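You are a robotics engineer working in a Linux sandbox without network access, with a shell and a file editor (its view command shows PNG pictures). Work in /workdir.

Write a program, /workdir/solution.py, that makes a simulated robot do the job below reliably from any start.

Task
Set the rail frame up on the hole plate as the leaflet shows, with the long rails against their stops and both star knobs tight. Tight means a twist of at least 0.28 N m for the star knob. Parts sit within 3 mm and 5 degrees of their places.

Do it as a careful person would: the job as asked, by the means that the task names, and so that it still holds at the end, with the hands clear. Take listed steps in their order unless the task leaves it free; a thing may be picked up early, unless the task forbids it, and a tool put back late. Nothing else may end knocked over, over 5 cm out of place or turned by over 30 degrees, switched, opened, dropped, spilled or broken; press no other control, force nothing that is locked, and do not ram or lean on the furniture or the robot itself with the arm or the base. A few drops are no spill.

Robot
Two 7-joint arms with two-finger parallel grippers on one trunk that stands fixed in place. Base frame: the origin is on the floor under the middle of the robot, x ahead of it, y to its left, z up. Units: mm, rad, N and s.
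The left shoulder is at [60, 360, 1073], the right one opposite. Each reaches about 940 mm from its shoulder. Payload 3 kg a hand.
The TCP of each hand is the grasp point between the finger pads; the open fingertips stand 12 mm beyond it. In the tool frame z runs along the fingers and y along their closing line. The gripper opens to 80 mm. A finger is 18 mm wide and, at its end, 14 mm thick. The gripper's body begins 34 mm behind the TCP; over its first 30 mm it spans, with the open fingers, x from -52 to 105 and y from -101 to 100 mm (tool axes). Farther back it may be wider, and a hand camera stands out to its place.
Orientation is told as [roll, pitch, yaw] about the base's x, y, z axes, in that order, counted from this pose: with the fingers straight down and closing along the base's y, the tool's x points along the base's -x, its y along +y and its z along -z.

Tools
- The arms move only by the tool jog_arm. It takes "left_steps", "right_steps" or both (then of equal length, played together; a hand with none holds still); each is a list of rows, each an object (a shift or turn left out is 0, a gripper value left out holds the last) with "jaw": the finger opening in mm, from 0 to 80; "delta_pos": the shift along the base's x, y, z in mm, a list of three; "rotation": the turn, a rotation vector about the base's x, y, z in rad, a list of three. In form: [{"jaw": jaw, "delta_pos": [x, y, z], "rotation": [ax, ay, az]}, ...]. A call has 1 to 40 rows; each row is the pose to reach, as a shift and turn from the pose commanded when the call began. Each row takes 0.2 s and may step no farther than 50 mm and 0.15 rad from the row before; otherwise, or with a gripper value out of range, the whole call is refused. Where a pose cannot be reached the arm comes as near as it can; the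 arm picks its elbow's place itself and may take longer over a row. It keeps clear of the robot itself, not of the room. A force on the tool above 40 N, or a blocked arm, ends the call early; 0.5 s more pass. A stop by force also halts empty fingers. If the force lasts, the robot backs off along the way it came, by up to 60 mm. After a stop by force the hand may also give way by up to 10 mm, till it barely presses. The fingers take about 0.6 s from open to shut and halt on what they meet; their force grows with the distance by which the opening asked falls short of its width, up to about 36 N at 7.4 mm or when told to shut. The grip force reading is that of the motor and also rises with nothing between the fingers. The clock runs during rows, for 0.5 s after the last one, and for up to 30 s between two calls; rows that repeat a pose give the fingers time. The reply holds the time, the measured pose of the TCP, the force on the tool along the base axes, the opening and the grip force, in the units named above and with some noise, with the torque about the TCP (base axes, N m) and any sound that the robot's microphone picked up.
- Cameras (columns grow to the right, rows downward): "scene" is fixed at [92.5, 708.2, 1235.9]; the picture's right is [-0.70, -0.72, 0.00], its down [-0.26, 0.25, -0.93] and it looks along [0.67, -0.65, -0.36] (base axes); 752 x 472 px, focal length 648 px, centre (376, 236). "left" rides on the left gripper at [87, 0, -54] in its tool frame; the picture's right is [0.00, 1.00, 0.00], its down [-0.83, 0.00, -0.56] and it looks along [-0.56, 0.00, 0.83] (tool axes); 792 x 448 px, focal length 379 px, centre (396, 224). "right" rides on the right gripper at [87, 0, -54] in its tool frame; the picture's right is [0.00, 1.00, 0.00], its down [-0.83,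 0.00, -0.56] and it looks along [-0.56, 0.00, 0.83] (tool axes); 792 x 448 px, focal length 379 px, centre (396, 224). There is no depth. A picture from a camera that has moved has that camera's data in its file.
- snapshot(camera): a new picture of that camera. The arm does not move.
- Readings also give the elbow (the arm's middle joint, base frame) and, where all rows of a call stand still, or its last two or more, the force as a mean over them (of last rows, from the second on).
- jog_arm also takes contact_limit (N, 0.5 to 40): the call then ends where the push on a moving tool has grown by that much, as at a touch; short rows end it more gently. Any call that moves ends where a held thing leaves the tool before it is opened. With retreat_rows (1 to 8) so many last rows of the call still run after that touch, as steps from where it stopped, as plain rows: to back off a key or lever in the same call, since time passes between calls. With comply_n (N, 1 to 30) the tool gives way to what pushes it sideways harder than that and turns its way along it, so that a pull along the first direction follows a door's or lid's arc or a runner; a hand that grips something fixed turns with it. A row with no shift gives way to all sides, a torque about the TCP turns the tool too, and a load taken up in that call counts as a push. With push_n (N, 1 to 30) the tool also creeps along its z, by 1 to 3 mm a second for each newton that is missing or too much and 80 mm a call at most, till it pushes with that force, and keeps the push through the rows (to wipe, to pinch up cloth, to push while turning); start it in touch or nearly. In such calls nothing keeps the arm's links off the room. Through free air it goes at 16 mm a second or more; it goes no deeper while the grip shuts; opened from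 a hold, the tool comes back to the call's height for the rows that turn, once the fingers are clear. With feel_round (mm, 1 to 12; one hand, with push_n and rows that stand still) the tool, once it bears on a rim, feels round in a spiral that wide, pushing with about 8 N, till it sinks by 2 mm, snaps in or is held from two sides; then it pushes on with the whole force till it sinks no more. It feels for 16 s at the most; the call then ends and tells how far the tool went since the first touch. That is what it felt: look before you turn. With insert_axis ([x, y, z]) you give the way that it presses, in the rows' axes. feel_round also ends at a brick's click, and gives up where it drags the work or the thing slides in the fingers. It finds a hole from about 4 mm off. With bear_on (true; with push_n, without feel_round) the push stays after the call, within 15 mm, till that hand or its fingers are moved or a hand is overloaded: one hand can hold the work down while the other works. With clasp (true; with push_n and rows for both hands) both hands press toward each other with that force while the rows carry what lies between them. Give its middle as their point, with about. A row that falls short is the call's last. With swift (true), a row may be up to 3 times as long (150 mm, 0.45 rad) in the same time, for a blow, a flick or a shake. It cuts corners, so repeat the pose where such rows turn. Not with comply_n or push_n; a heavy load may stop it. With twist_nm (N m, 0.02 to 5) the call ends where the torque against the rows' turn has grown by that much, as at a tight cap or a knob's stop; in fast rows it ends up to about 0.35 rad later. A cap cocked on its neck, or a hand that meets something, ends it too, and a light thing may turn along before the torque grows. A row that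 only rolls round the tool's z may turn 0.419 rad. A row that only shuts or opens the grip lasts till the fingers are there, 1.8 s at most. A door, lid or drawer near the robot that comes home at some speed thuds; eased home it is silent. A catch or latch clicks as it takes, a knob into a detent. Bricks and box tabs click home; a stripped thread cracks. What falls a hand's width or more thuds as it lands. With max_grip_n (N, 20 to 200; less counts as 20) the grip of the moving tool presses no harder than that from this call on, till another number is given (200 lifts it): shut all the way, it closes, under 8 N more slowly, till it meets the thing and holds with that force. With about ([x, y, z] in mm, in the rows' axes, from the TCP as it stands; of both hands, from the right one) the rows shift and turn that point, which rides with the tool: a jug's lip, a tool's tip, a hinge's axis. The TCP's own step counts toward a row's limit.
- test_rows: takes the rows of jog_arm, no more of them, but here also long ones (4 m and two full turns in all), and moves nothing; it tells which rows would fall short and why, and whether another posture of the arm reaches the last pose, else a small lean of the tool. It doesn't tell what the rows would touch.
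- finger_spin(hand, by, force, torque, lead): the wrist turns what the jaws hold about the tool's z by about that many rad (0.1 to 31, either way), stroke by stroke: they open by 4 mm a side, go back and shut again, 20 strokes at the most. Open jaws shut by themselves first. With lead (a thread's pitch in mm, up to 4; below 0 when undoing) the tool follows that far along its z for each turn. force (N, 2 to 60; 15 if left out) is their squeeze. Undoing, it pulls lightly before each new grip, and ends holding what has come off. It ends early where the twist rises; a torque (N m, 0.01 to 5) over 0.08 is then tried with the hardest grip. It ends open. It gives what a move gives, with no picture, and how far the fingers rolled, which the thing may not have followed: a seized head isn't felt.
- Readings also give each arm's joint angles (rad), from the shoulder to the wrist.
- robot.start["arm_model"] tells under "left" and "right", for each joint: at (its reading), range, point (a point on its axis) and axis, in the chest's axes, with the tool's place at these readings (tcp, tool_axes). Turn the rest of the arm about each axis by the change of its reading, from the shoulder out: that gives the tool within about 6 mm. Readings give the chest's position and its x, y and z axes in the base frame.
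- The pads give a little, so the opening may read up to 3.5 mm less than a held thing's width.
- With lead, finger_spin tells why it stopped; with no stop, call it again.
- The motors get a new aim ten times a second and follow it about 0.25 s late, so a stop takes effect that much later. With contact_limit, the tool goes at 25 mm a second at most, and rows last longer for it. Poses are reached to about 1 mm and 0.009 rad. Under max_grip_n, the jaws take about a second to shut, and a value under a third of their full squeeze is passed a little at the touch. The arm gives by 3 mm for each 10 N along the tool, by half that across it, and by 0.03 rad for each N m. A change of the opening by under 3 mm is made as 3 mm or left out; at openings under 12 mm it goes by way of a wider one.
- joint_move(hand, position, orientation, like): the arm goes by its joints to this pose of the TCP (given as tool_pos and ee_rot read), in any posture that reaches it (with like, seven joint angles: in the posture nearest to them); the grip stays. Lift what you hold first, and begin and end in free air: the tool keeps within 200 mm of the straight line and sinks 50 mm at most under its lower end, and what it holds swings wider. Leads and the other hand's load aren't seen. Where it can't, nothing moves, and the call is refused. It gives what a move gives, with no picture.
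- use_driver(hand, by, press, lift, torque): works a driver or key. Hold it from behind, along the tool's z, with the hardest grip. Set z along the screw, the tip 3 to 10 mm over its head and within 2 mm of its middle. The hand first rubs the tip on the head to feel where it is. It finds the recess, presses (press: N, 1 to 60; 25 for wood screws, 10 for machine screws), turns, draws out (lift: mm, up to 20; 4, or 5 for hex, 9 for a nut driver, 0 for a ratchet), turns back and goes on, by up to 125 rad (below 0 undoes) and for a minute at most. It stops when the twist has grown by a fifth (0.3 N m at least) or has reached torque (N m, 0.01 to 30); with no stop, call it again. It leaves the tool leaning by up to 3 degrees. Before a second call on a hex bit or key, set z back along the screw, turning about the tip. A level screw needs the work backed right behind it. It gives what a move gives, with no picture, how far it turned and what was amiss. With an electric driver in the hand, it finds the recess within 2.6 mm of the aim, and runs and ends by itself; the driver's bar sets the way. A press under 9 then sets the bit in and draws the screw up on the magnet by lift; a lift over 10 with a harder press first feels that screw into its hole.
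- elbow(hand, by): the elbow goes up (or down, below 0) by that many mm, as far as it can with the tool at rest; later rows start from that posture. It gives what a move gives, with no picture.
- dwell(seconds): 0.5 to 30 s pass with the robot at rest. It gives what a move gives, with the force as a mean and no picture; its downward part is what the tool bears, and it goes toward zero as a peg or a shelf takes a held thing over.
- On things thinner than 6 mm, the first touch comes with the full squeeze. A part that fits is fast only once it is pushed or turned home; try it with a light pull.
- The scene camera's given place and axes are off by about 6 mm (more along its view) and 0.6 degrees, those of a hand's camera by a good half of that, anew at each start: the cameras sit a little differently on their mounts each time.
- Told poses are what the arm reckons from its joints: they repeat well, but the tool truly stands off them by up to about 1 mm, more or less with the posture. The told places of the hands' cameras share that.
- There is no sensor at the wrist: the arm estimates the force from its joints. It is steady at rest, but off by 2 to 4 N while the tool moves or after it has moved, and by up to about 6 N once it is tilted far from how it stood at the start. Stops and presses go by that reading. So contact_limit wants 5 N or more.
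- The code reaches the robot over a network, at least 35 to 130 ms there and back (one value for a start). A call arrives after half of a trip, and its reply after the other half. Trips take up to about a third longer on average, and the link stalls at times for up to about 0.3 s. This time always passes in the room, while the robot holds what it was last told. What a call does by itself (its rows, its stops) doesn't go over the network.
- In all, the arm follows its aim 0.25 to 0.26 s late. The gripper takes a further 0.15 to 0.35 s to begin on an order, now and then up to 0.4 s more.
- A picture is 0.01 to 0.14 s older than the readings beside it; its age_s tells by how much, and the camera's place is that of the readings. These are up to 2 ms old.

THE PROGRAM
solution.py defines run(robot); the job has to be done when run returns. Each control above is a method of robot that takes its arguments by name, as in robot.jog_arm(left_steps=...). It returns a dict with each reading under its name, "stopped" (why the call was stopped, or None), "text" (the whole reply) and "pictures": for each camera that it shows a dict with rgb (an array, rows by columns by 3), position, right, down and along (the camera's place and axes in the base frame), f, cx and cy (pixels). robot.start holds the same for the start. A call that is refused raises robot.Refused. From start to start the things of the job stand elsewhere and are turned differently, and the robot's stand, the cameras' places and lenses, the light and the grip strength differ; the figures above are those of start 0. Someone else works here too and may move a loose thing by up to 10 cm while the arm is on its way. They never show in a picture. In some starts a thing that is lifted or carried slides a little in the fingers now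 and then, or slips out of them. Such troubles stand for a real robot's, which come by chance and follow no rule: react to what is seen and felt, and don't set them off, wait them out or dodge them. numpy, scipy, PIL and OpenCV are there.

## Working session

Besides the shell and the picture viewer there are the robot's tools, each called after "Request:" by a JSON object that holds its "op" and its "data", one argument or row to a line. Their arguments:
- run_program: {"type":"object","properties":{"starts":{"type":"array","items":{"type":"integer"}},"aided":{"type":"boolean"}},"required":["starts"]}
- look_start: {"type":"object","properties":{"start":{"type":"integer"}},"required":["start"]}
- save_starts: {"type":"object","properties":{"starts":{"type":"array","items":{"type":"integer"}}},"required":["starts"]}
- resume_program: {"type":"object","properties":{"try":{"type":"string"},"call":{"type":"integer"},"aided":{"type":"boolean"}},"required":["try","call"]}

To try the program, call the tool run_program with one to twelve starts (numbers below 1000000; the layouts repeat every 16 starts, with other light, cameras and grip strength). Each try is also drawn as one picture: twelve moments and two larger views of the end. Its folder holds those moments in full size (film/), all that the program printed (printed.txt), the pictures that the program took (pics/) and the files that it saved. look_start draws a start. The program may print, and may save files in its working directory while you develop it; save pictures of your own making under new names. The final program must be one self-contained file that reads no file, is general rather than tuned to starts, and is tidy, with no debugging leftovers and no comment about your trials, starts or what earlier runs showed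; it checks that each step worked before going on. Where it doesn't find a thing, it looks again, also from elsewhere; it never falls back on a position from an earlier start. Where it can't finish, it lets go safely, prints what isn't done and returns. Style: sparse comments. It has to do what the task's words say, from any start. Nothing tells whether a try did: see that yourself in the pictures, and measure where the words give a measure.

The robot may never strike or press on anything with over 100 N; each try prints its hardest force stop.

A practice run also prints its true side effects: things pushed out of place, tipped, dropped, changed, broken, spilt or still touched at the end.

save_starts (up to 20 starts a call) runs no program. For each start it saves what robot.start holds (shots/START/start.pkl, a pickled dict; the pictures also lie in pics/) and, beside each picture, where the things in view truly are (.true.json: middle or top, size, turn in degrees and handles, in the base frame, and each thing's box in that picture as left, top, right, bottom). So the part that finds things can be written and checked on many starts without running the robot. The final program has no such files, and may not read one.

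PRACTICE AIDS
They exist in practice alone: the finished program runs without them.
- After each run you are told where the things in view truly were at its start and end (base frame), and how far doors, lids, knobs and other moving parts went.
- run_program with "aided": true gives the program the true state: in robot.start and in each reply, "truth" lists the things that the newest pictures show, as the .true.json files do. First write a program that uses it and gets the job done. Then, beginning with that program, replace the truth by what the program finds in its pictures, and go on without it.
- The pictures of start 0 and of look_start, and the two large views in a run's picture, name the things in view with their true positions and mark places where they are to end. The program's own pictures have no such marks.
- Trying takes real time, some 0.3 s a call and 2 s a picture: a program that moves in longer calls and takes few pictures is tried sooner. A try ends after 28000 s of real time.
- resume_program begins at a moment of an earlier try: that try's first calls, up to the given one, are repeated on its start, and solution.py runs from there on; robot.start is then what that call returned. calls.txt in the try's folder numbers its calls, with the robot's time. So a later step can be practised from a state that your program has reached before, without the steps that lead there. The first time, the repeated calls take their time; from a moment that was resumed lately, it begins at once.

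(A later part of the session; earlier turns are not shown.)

View /workdir/tmp/m_right_0.png

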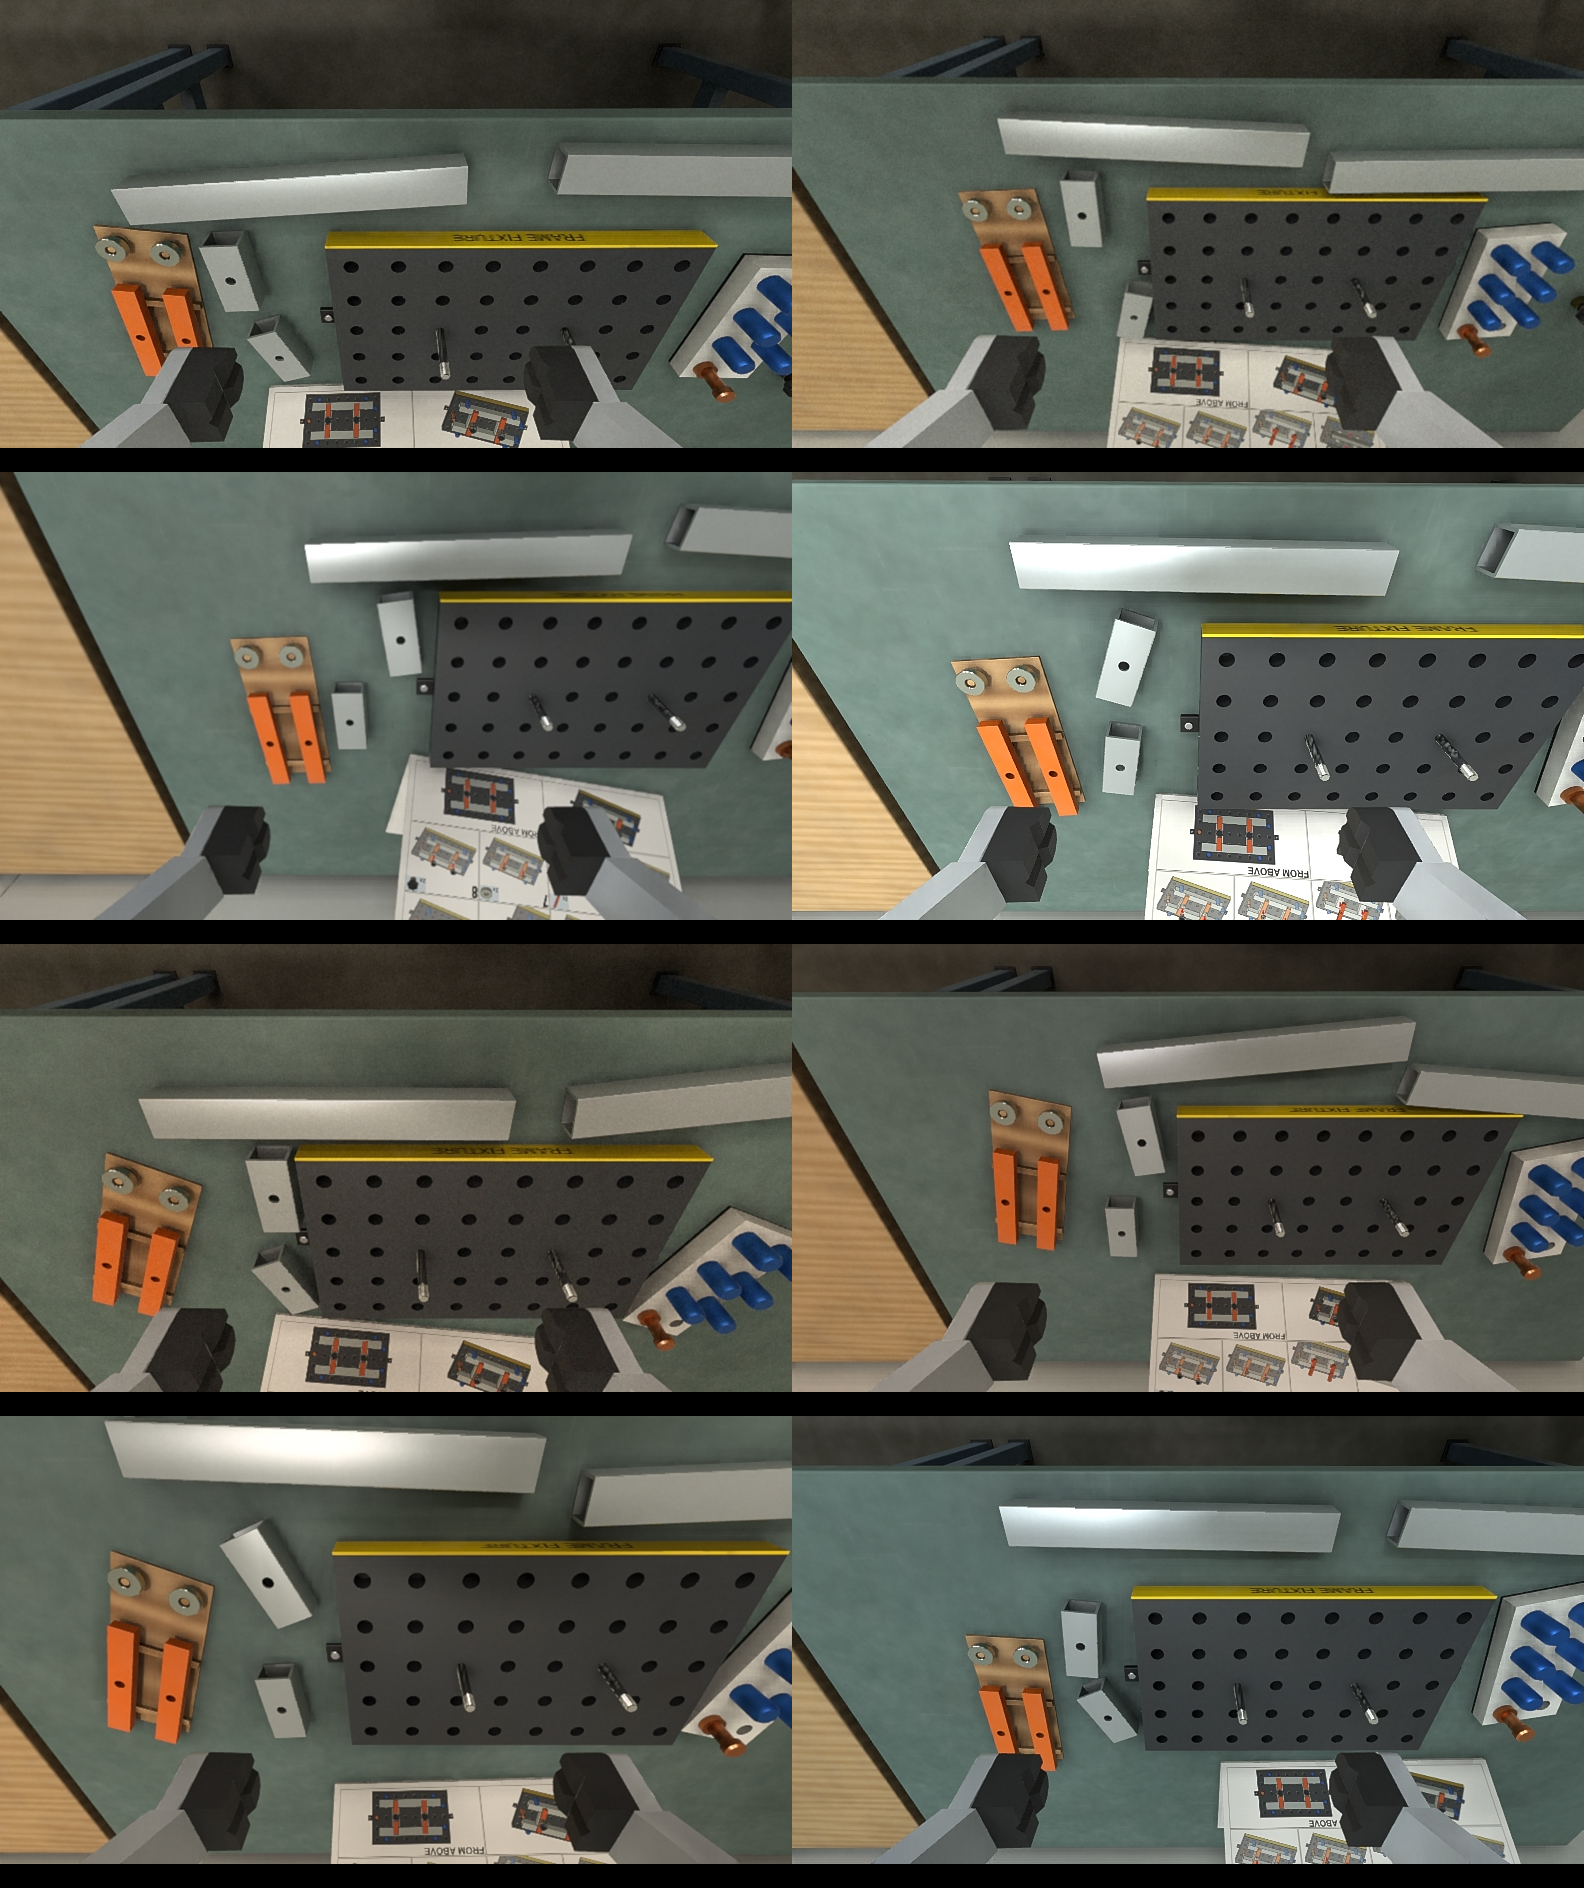

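View /workdir/tmp/m_scene_0.png

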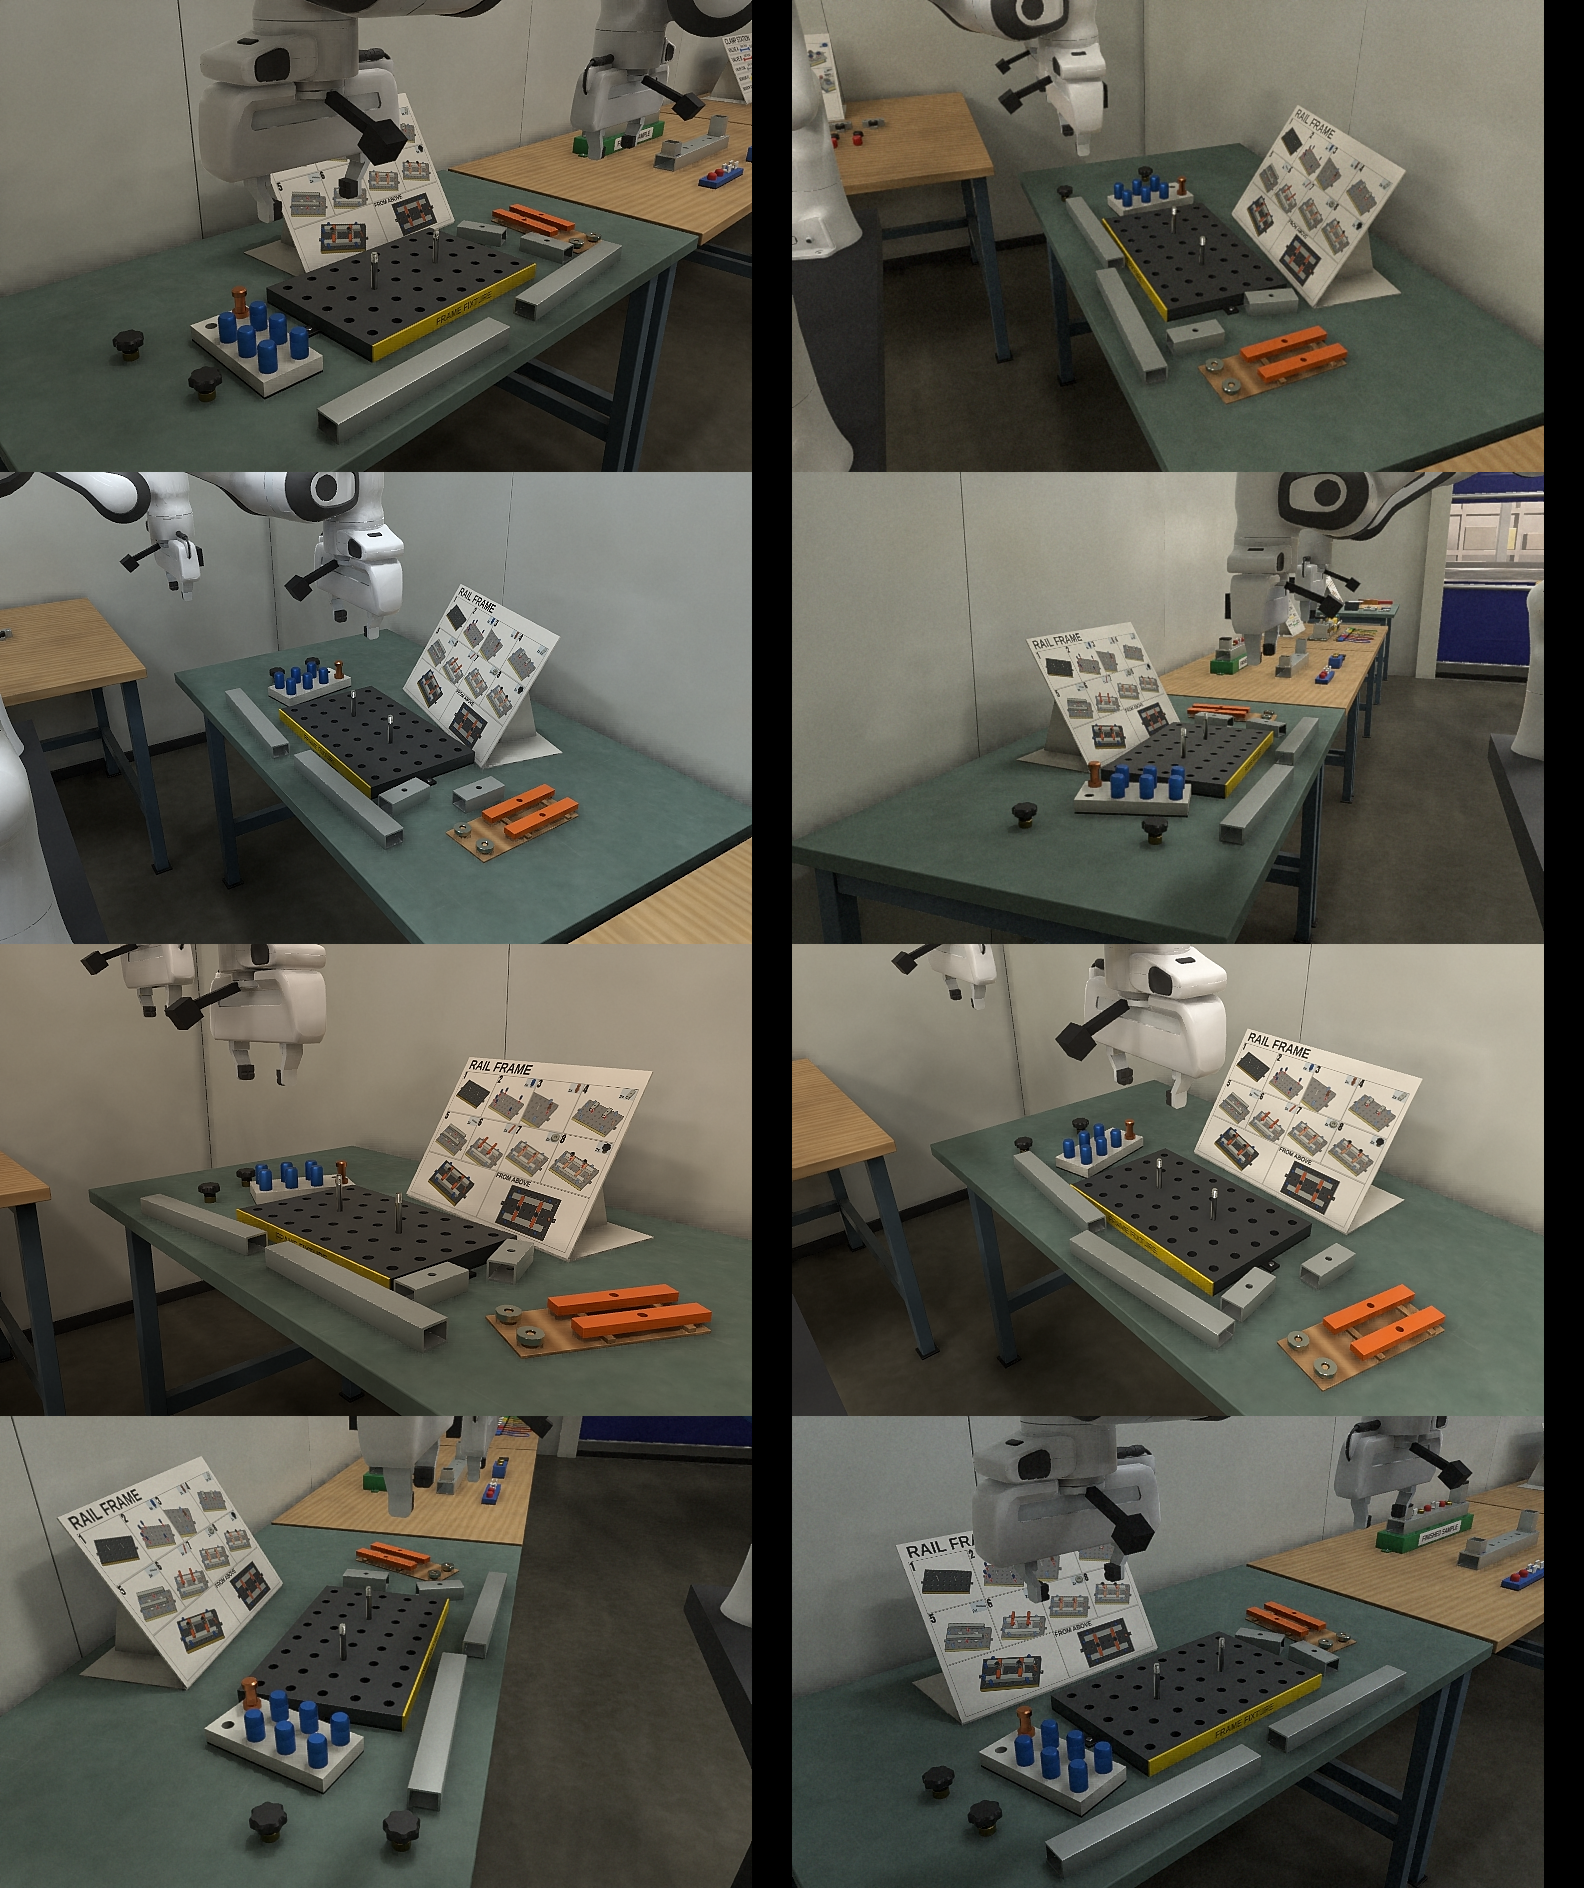

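```bash
cd /workdir; cat > geo.py <<'E'
import numpy as np, json, pickle
from PIL import Image
def load(path):
    c=json.load(open(path.replace('.png','.json')))
    for k in ('position','right','down','along'): c[k]=np.array(c[k],float)
    c['rgb']=np.array(Image.open(path).convert('RGB'))
    return c
def ray(c,u,v):
    d=c['along']+c['right']*(u-c['cx'])/c['f']+c['down']*(v-c['cy'])/c['f']
    return d/np.linalg.norm(d)
def onz(c,u,v,z):
    d=ray(c,u,v); return c['position']+d*(z-c['position'][2])/d[2]
def proj(c,p):
    q=np.asarray(p,float)-c['position']
    w=q@c['along']
    return np.stack([c['cx']+c['f']*(q@c['right'])/w, c['cy']+c['f']*(q@c['down'])/w],-1)
def tri(obs):
    A=np.zeros((3,3));b=np.zeros(3)
    for c,u,v in obs:
        d=ray(c,u,v);M=np.eye(3)-np.outer(d,d);A+=M;b+=M@c['position']
    return np.linalg.solve(A,b)
E
python3 - <<'E'
from geo import *
d=pickle.load(open('shots/5/start.pkl','rb'))['pictures']
s=d['scene'];r=d['right']
print(onz(s,1347-792,1234-944,740),onz(s,1195-792,1150-944,740))
print(onz(r,1155-792,1273-944,740),onz(r,1445-792,1275-944,740))
for z in (900,950,980,1000): print(z,onz(s,1422-792,1079-944,z),onz(s,1248-792,1030-944,z))
for z in (760,765,770): print(z,onz(r,1177-792,1117-944,z),onz(r,1523-792,1117-944,z),onz(r,1181-792,1263-944,z),onz(r,1441-792,1263-944,z))
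E
```

```text
[ 937.72977947 -281.78088636  740.        ] [968.11038014 135.0240247  740.        ]
[ 954.97963273 -261.06196228  740.        ] [959.52312598 224.17390246 740.        ]
900 [1351.66066449 -176.39686681  900.        ] [1368.80512469  337.13671169  900.        ]
950 [1211.95864687 -234.8537907   950.        ] [1227.12246241  219.35289564  950.        ]
980 [1128.1374363  -269.92794503  980.        ] [1142.11286505  148.68260601  980.        ]
1000 [1072.25662925 -293.31071459 1000.        ] [1085.43980013  101.5690796  1000.        ]
760 [ 657.09539895 -219.32270866  760.        ] [656.72724897 189.73282264 760.        ] [ 908.31148794 -216.98016422  760.        ] [907.94784695 187.06537271 760.        ]
765 [ 654.60471731 -219.16436452  765.        ] [654.24111352 184.83985125 765.        ] [ 902.71860713 -216.85074752  765.        ] [902.35945665 182.20534094 765.        ]
770 [ 652.11403567 -219.00602038  770.        ] [651.75497806 179.94687987 770.        ] [ 897.12572632 -216.72133082  770.        ] [896.77106634 177.34530917 770.        ]
```

```bash
cd /workdir; cat > solution.py <<'E'
import numpy as np, time
from scipy.spatial.transform import Rotation as Rot
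R0=np.diag([-1.,1,-1])
def rmat(rpy): return Rot.from_euler('xyz',rpy).as_matrix()@R0
class Arm:
    def __init__(s,robot,h):
        s.r=robot;s.h=h;st=robot.start
        s.p=np.array(st[h+'_tool_pos'],float);s.R=rmat(st[h+'_ee_rot'])
    def go(s,p,R=None,step=40,**kw):
        R=s.R if R is None else R
        d=np.array(p,float)-s.p;rv=Rot.from_matrix(R@s.R.T).as_rotvec()
        n=int(max(1,np.ceil(np.linalg.norm(d)/step),np.ceil(np.linalg.norm(rv)/0.13)))
        rows=[{'delta_pos':(d*(i+1)/n).tolist(),'rotation':(rv*(i+1)/n).tolist()} for i in range(n)]
        o=s.r.jog_arm(**{s.h+'_steps':rows},**kw)
        s.p=np.array(p,float);s.R=R
        print(s.h,p,o[s.h+'_tool_pos'],o[s.h+'_ee_rot'],o['stopped'],list(o['pictures']))
        return o
def run(robot):
    a=Arm(robot,'right')
    R=rmat([0,-0.3,0])
    def cam(c):
        o=a.go(np.array(c)-R@np.array([87,0,-54.]),R)
        robot.snapshot(camera='right')
        return o
    o=cam([780,-20,1060])
    print(o['text'])
    for c in ([860,-110,1050],[860,70,1050],[820,70,985],[820,-110,985],[780,-110,935],[780,70,935]):
        cam(c)
E
```

```text
(no output)
```

Request:
{"op": "run_program", "data": {
  "starts": [3],
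  "aided": true
}}

```text
start 3: the program ran to its end; ended at 11 s after 14 calls; force stops 0; side effects: none; picture: runs/003_start3/film.png
truly, at the start (base frame, mm): stop pin middle [717.0, 270.0, 775.0], turned -74.0 degrees; stop pin middle [731.0, 222.0, 775.0], turned -74.0 degrees; stop pin middle [765.0, 283.0, 775.0], turned -74.0 degrees; stop pin middle [779.0, 235.0, 775.0], turned -74.0 degrees; stop pin middle [813.0, 297.0, 775.0], turned -74.0 degrees; stop pin middle [827.0, 249.0, 775.0], turned -74.0 degrees; earth post middle [875.0, 263.0, 778.0], turned -74.0 degrees; long frame rail middle [586.0, 195.0, 755.0], turned -93.0 degrees; short frame rail middle [686.0, -298.0, 755.0], turned -19.0 degrees; clamp bar middle [846.0, -402.0, 756.0], turned 4.0 degrees; thrust washer middle [712.0, -411.0, 754.0], turned -86.0 degrees; long frame rail middle [592.0, -220.0, 755.0], turned -91.0 degrees; short frame rail middle [827.0, -315.0, 755.0], turned -9.0 degrees; clamp bar middle [850.0, -457.0, 756.0], turned 4.0 degrees; thrust washer middle [715.0, -466.0, 754.0], turned -86.0 degrees; star knob middle [705.0, 394.0, 757.0], turned -100.0 degrees
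truly, at the end (base frame, mm): stop pin middle [717.0, 270.0, 775.0], turned -74.0 degrees; stop pin middle [731.0, 222.0, 775.0], turned -74.0 degrees; stop pin middle [765.0, 283.0, 775.0], turned -74.0 degrees; stop pin middle [779.0, 235.0, 775.0], turned -74.0 degrees; stop pin middle [813.0, 297.0, 775.0], turned -74.0 degrees; stop pin middle [827.0, 249.0, 775.0], turned -74.0 degrees; earth post middle [875.0, 263.0, 778.0], turned -74.0 degrees; long frame rail middle [586.0, 195.0, 755.0], turned -93.0 degrees; short frame rail middle [686.0, -298.0, 755.0], turned -19.0 degrees; clamp bar middle [846.0, -402.0, 756.0], turned 4.0 degrees; thrust washer middle [712.0, -411.0, 754.0], turned -86.0 degrees; long frame rail middle [592.0, -220.0, 755.0], turned -91.0 degrees; short frame rail middle [827.0, -315.0, 755.0], turned -9.0 degrees; clamp bar middle [850.0, -457.0, 756.0], turned 4.0 degrees; thrust washer middle [715.0, -466.0, 754.0], turned -86.0 degrees; star knob middle [705.0, 394.0, 757.0], turned -100.0 degrees
right [ 879.07236571  -20.         1034.12208757] [839.9, -48.0, 1035.0] [0.001, -0.26, -0.002] None []
clock: 2.8
left_tool_pos: [557.7, 348.4, 1036.8]
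left_ee_rot: [0.0, 0.0, -0.002]
left_wrist_force: [1.4, 0.9, -2.1]
left_moment: [-0.14, 0.07, -0.05]
left_opening: 80.1
left_grip_force: 0.0
left_joint angles: [0.024, -0.108, -0.002, 2.288, -0.002, 0.962, 0.023]
left_elbow: [107.9, 359.4, 1395.9]
right_tool_pos: [839.9, -48.0, 1035.0]
right_ee_rot: [0.001, -0.26, -0.002]
right_wrist_force: [-0.1, -0.7, 0.6]
right_moment: [0.04, 0.17, -0.04]
right_opening: 80.1
right_grip_force: 0.0
right_joint angles: [0.384, 1.089, 0.061, 0.518, -0.162, 1.297, 0.433]
right_elbow: [352.8, -235.9, 1146.1]
right hand out of reach, approached as far as the arm can: row 9 (row 9: the arm is stretched; short by 12.0 mm and 0.017 rad)
right joints allow a turn about the tool's z of: [1.745, -4.014]
chest position: [0.3, -0.0, 1073.2]
chest axes: [[1.0, 0.0, -0.0001], [0.0, 1.0, 0.0], [0.0001, 0.0, 1.0]]
right [ 959.07236571 -110.         1024.12208757] [842.4, -52.0, 1034.4] [0.001, -0.262, -0.002] None []
right [ 959.07236571   70.         1024.12208757] [841.2, -49.5, 1034.7] [0.001, -0.262, -0.002] None []
right [919.07236571  70.         959.12208757] [800.2, -49.9, 969.9] [0.001, -0.262, -0.002] None []
right [ 919.07236571 -110.          959.12208757] [800.4, -229.1, 969.2] [0.003, -0.262, 0.0] None []
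right [ 879.07236571 -110.          909.12208757] [760.7, -229.8, 919.8] [0.002, -0.264, -0.002] None []
right [879.07236571  70.         909.12208757] [760.5, -49.8, 919.2] [-0.001, -0.26, -0.003] None []
```

```bash
cd /workdir; ls runs/003_start3 runs/003_start3/*/; cat runs/003_start3/calls.txt | cut -c1-200
```

```text
runs/003_start3:
calls.txt
film
film.png
pics
printed.txt
solution.py

runs/003_start3/film/:
00_0s.png
01_0s.png
02_0s.png
03_6s.png
04_6s.png
05_6s.png
06_6s.png
07_6s.png
08_6s.png
09_11s.png
10_11s.png
11_11s.png

runs/003_start3/pics/:
000_left.json
000_left.png
000_right.json
000_right.png
000_scene.json
000_scene.png
002_right.json
002_right.png
004_right.json
004_right.png
006_right.json
006_right.png
009_right.json
009_right.png
011_right.json
011_right.png
013_right.json
013_right.png
015_right.json
015_right.png
1 2.8 s jog_arm
2 2.8 s snapshot
3 3.6 s jog_arm
4 3.7 s snapshot
5 4.5 s jog_arm
6 4.6 s snapshot
7 6.3 s jog_arm
8 6.3 s snapshot
9 7.9 s jog_arm
10 8.0 s snapshot
11 9.0 s jog_arm
12 9.1 s snapshot
13 10.7 s jog_arm
14 10.8 s snapshot
```

View /workdir/runs/003_start3/film.png

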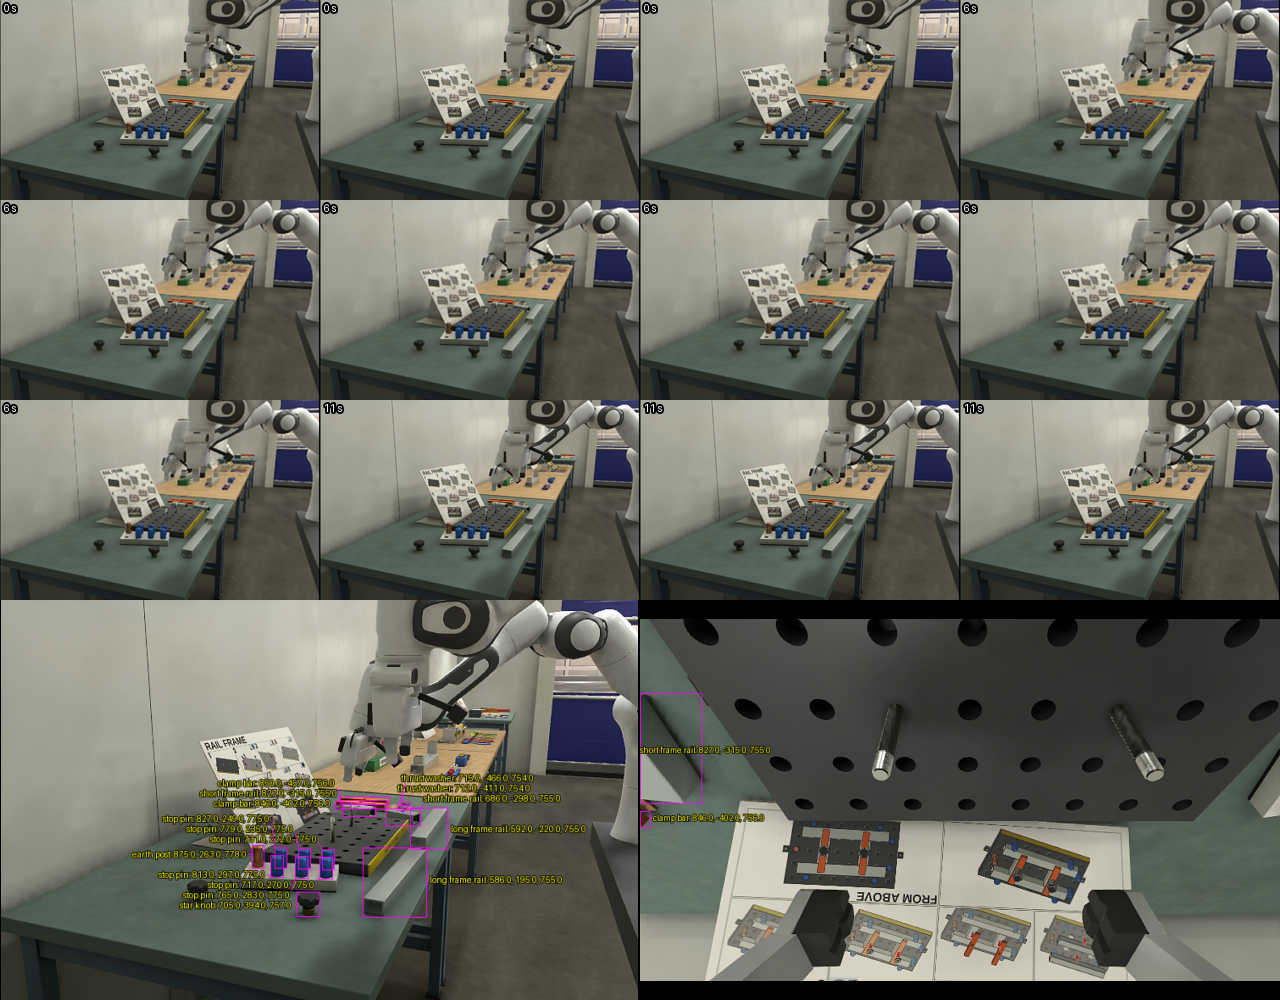

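```bash
cd /workdir; cat > solution.py <<'E'
import numpy as np, time
from scipy.spatial.transform import Rotation as Rot
R0=np.diag([-1.,1,-1])
def rmat(rpy): return Rot.from_euler('xyz',rpy).as_matrix()@R0
class Arm:
    def __init__(s,robot,h):
        s.r=robot;s.h=h;st=robot.start
        s.p=np.array(st[h+'_tool_pos'],float);s.R=rmat(st[h+'_ee_rot'])
    def go(s,p,R=None,step=40,**kw):
        R=s.R if R is None else R
        d=np.array(p,float)-s.p;rv=Rot.from_matrix(R@s.R.T).as_rotvec()
        n=int(max(1,np.ceil(np.linalg.norm(d)/step),np.ceil(np.linalg.norm(rv)/0.13)))
        rows=[{'delta_pos':(d*(i+1)/n).tolist(),'rotation':(rv*(i+1)/n).tolist()} for i in range(n)]
        o=s.r.jog_arm(**{s.h+'_steps':rows},**kw)
        s.p=np.array(o[s.h+'_tool_pos'],float);s.R=rmat(o[s.h+'_ee_rot'])
        print(s.h,np.round(p),o[s.h+'_tool_pos'],o[s.h+'_ee_rot'],o['stopped'],o[s.h+'_joint angles'])
        return o
def run(robot):
    for h,sg in (('right',-1),('left',1)):
        a=Arm(robot,h)
        home=a.p.copy()
        Rz=lambda t:Rot.from_rotvec([0,0,t]).as_matrix()
        R=Rz(-sg*0.35)@rmat([0,-0.65,0])
        y=-20+sg*130
        for c in ([780,y,1020],[825,y+sg*20,990],[825,y+sg*20,930],[810,y+sg*20,870],[790,y,870]):
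            a.go(np.array(c)-R@np.array([87,0,-54.]),R)
            robot.snapshot(camera=h)
        a.go(a.p+[-50,0,150]);a.go(home,R0)
E
```

```text
(no output)
```

Request:
{"op": "run_program", "data": {
  "starts": [3]
}}

```text
start 3: the program ran to its end; ended at 25 s after 24 calls; force stops 0; side effects: none; picture: runs/004_start3/film.png
truly, at the start (base frame, mm): stop pin middle [717.0, 270.0, 775.0], turned -74.0 degrees; stop pin middle [731.0, 222.0, 775.0], turned -74.0 degrees; stop pin middle [765.0, 283.0, 775.0], turned -74.0 degrees; stop pin middle [779.0, 235.0, 775.0], turned -74.0 degrees; stop pin middle [813.0, 297.0, 775.0], turned -74.0 degrees; stop pin middle [827.0, 249.0, 775.0], turned -74.0 degrees; earth post middle [875.0, 263.0, 778.0], turned -74.0 degrees; long frame rail middle [586.0, 195.0, 755.0], turned -93.0 degrees; short frame rail middle [686.0, -298.0, 755.0], turned -19.0 degrees; clamp bar middle [846.0, -402.0, 756.0], turned 4.0 degrees; thrust washer middle [712.0, -411.0, 754.0], turned -86.0 degrees; long frame rail middle [592.0, -220.0, 755.0], turned -91.0 degrees; short frame rail middle [827.0, -315.0, 755.0], turned -9.0 degrees; clamp bar middle [850.0, -457.0, 756.0], turned 4.0 degrees; thrust washer middle [715.0, -466.0, 754.0], turned -86.0 degrees; star knob middle [705.0, 394.0, 757.0], turned -100.0 degrees
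truly, at the end (base frame, mm): stop pin middle [717.0, 270.0, 775.0], turned -74.0 degrees; stop pin middle [731.0, 222.0, 775.0], turned -74.0 degrees; stop pin middle [765.0, 283.0, 775.0], turned -74.0 degrees; stop pin middle [779.0, 235.0, 775.0], turned -74.0 degrees; stop pin middle [813.0, 297.0, 775.0], turned -74.0 degrees; stop pin middle [827.0, 249.0, 775.0], turned -74.0 degrees; earth post middle [875.0, 263.0, 778.0], turned -74.0 degrees; long frame rail middle [586.0, 195.0, 755.0], turned -93.0 degrees; short frame rail middle [686.0, -298.0, 755.0], turned -19.0 degrees; clamp bar middle [846.0, -402.0, 756.0], turned 4.0 degrees; thrust washer middle [712.0, -411.0, 754.0], turned -86.0 degrees; long frame rail middle [592.0, -220.0, 755.0], turned -91.0 degrees; short frame rail middle [827.0, -315.0, 755.0], turned -9.0 degrees; clamp bar middle [850.0, -457.0, 756.0], turned 4.0 degrees; thrust washer middle [715.0, -466.0, 754.0], turned -86.0 degrees; star knob middle [705.0, 394.0, 757.0], turned -100.0 degrees
right [ 876. -115. 1030.] [875.4, -115.0, 1029.6] [0.001, -0.651, 0.347] None [0.188, 0.763, 0.136, 1.293, -0.089, 0.442, -0.024]
right [ 921. -135. 1000.] [920.5, -134.4, 1001.4] [0.004, -0.655, 0.348] None [0.162, 0.981, 0.154, 0.984, -0.073, 0.532, -0.091]
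right [ 921. -135.  940.] [921.5, -134.7, 938.4] [-0.007, -0.646, 0.358] None [0.169, 1.075, 0.145, 0.974, -0.08, 0.457, -0.099]
right [ 906. -135.  880.] [905.8, -135.8, 879.9] [0.002, -0.653, 0.344] None [0.168, 1.1, 0.136, 1.089, -0.082, 0.309, -0.086]
right [ 886. -115.  880.] [885.8, -114.5, 878.8] [0.0, -0.646, 0.354] None [0.206, 1.038, 0.113, 1.199, -0.091, 0.264, -0.045]
right [ 836. -114. 1029.] [835.3, -114.8, 1029.2] [0.0, -0.646, 0.354] None [0.199, 0.628, 0.127, 1.522, -0.079, 0.353, -0.014]
right [ 584. -232. 1044.] [585.1, -231.2, 1044.4] [-0.002, 0.002, 0.0] None [0.18, 0.007, 0.061, 2.131, -0.003, 1.005, 0.243]
left [ 876.   75. 1030.] [876.1, 75.5, 1029.5] [0.002, -0.651, -0.349] None [0.26, 0.817, 0.106, 1.197, -0.117, 0.482, 0.044]
left [ 921.   95. 1000.] [920.3, 93.8, 1000.0] [0.002, -0.651, -0.349] None [0.234, 1.054, 0.124, 0.85, -0.098, 0.592, -0.026]
left [921.  95. 940.] [920.6, 95.9, 940.3] [0.002, -0.651, -0.349] None [0.234, 1.131, 0.119, 0.866, -0.099, 0.499, -0.03]
left [906.  95. 880.] [905.9, 94.9, 879.5] [-0.005, -0.647, -0.353] None [0.23, 1.159, 0.119, 0.974, -0.101, 0.37, -0.03]
left [886.  75. 880.] [886.3, 75.1, 879.1] [0.0, -0.651, -0.349] None [0.278, 1.089, 0.077, 1.103, -0.115, 0.3, 0.04]
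left [ 836.   75. 1029.] [836.0, 75.2, 1029.1] [0.0, -0.651, -0.349] None [0.284, 0.67, 0.082, 1.45, -0.112, 0.374, 0.073]
left [ 558.  348. 1037.] [557.3, 347.6, 1037.3] [0.0, 0.0, -0.002] None [0.045, -0.11, -0.021, 2.29, -0.003, 0.962, 0.026]
```

```bash
cd /workdir; ls runs/004_start3/pics/*.png; python3 - <<'E'
from PIL import Image
import glob
f=sorted(glob.glob('runs/004_start3/pics/*.png'))[3:]
M=Image.new('RGB',(792*2,448*3))
for i,k in enumerate([5,0,6,1,8,3]):
    M.paste(Image.open(f[k]).rotate(180),((i%2)*792,(i//2)*448))
M.save('tmp/a.png')
E
```

```text
runs/004_start3/pics/000_left.png
runs/004_start3/pics/000_right.png
runs/004_start3/pics/000_scene.png
runs/004_start3/pics/002_right.png
runs/004_start3/pics/004_right.png
runs/004_start3/pics/006_right.png
runs/004_start3/pics/009_right.png
runs/004_start3/pics/011_right.png
runs/004_start3/pics/016_left.png
runs/004_start3/pics/019_left.png
runs/004_start3/pics/021_left.png
runs/004_start3/pics/023_left.png
runs/004_start3/pics/025_left.png
```

View /workdir/tmp/a.png

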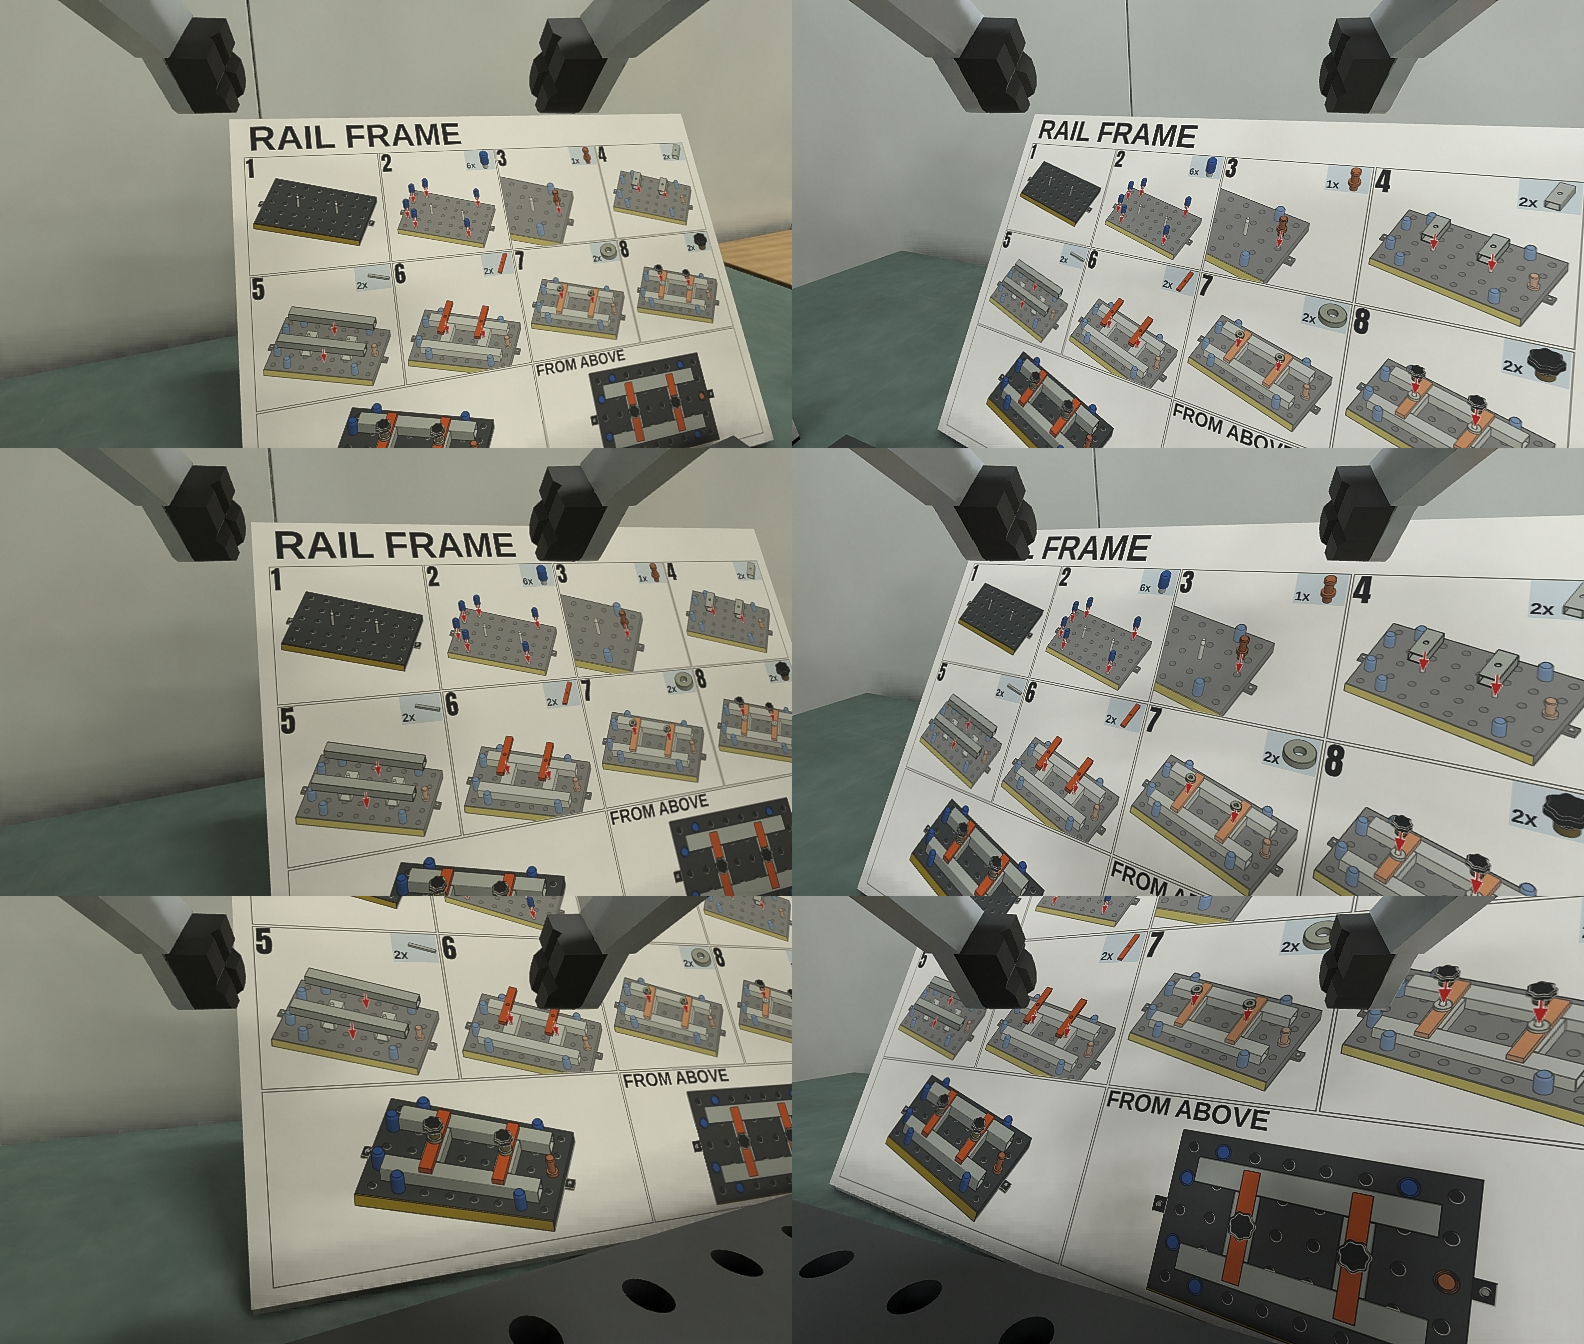

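```bash
cd /workdir; python3 - <<'E'
from PIL import Image
import cv2,numpy as np
im=np.array(Image.open('runs/004_start3/pics/011_right.png').convert('RGB').rotate(180))
im2=np.array(Image.open('runs/004_start3/pics/009_right.png').convert('RGB').rotate(180))
g=lambda a:(255*(a/255.)**0.7).astype(np.uint8)
A=cv2.resize(g(im[180:,300:]),None,fx=3,fy=3,interpolation=cv2.INTER_CUBIC)
Image.fromarray(A).save('tmp/a.png')
im=np.array(Image.open('runs/004_start3/pics/025_left.png').convert('RGB').rotate(180))
im=np.array(Image.open('runs/004_start3/pics/023_left.png').convert('RGB').rotate(180))
A=cv2.resize(g(im[40:350,250:680]),None,fx=3,fy=3,interpolation=cv2.INTER_CUBIC)
Image.fromarray(A).save('tmp/b.png')
E
```

```text
(no output)
```

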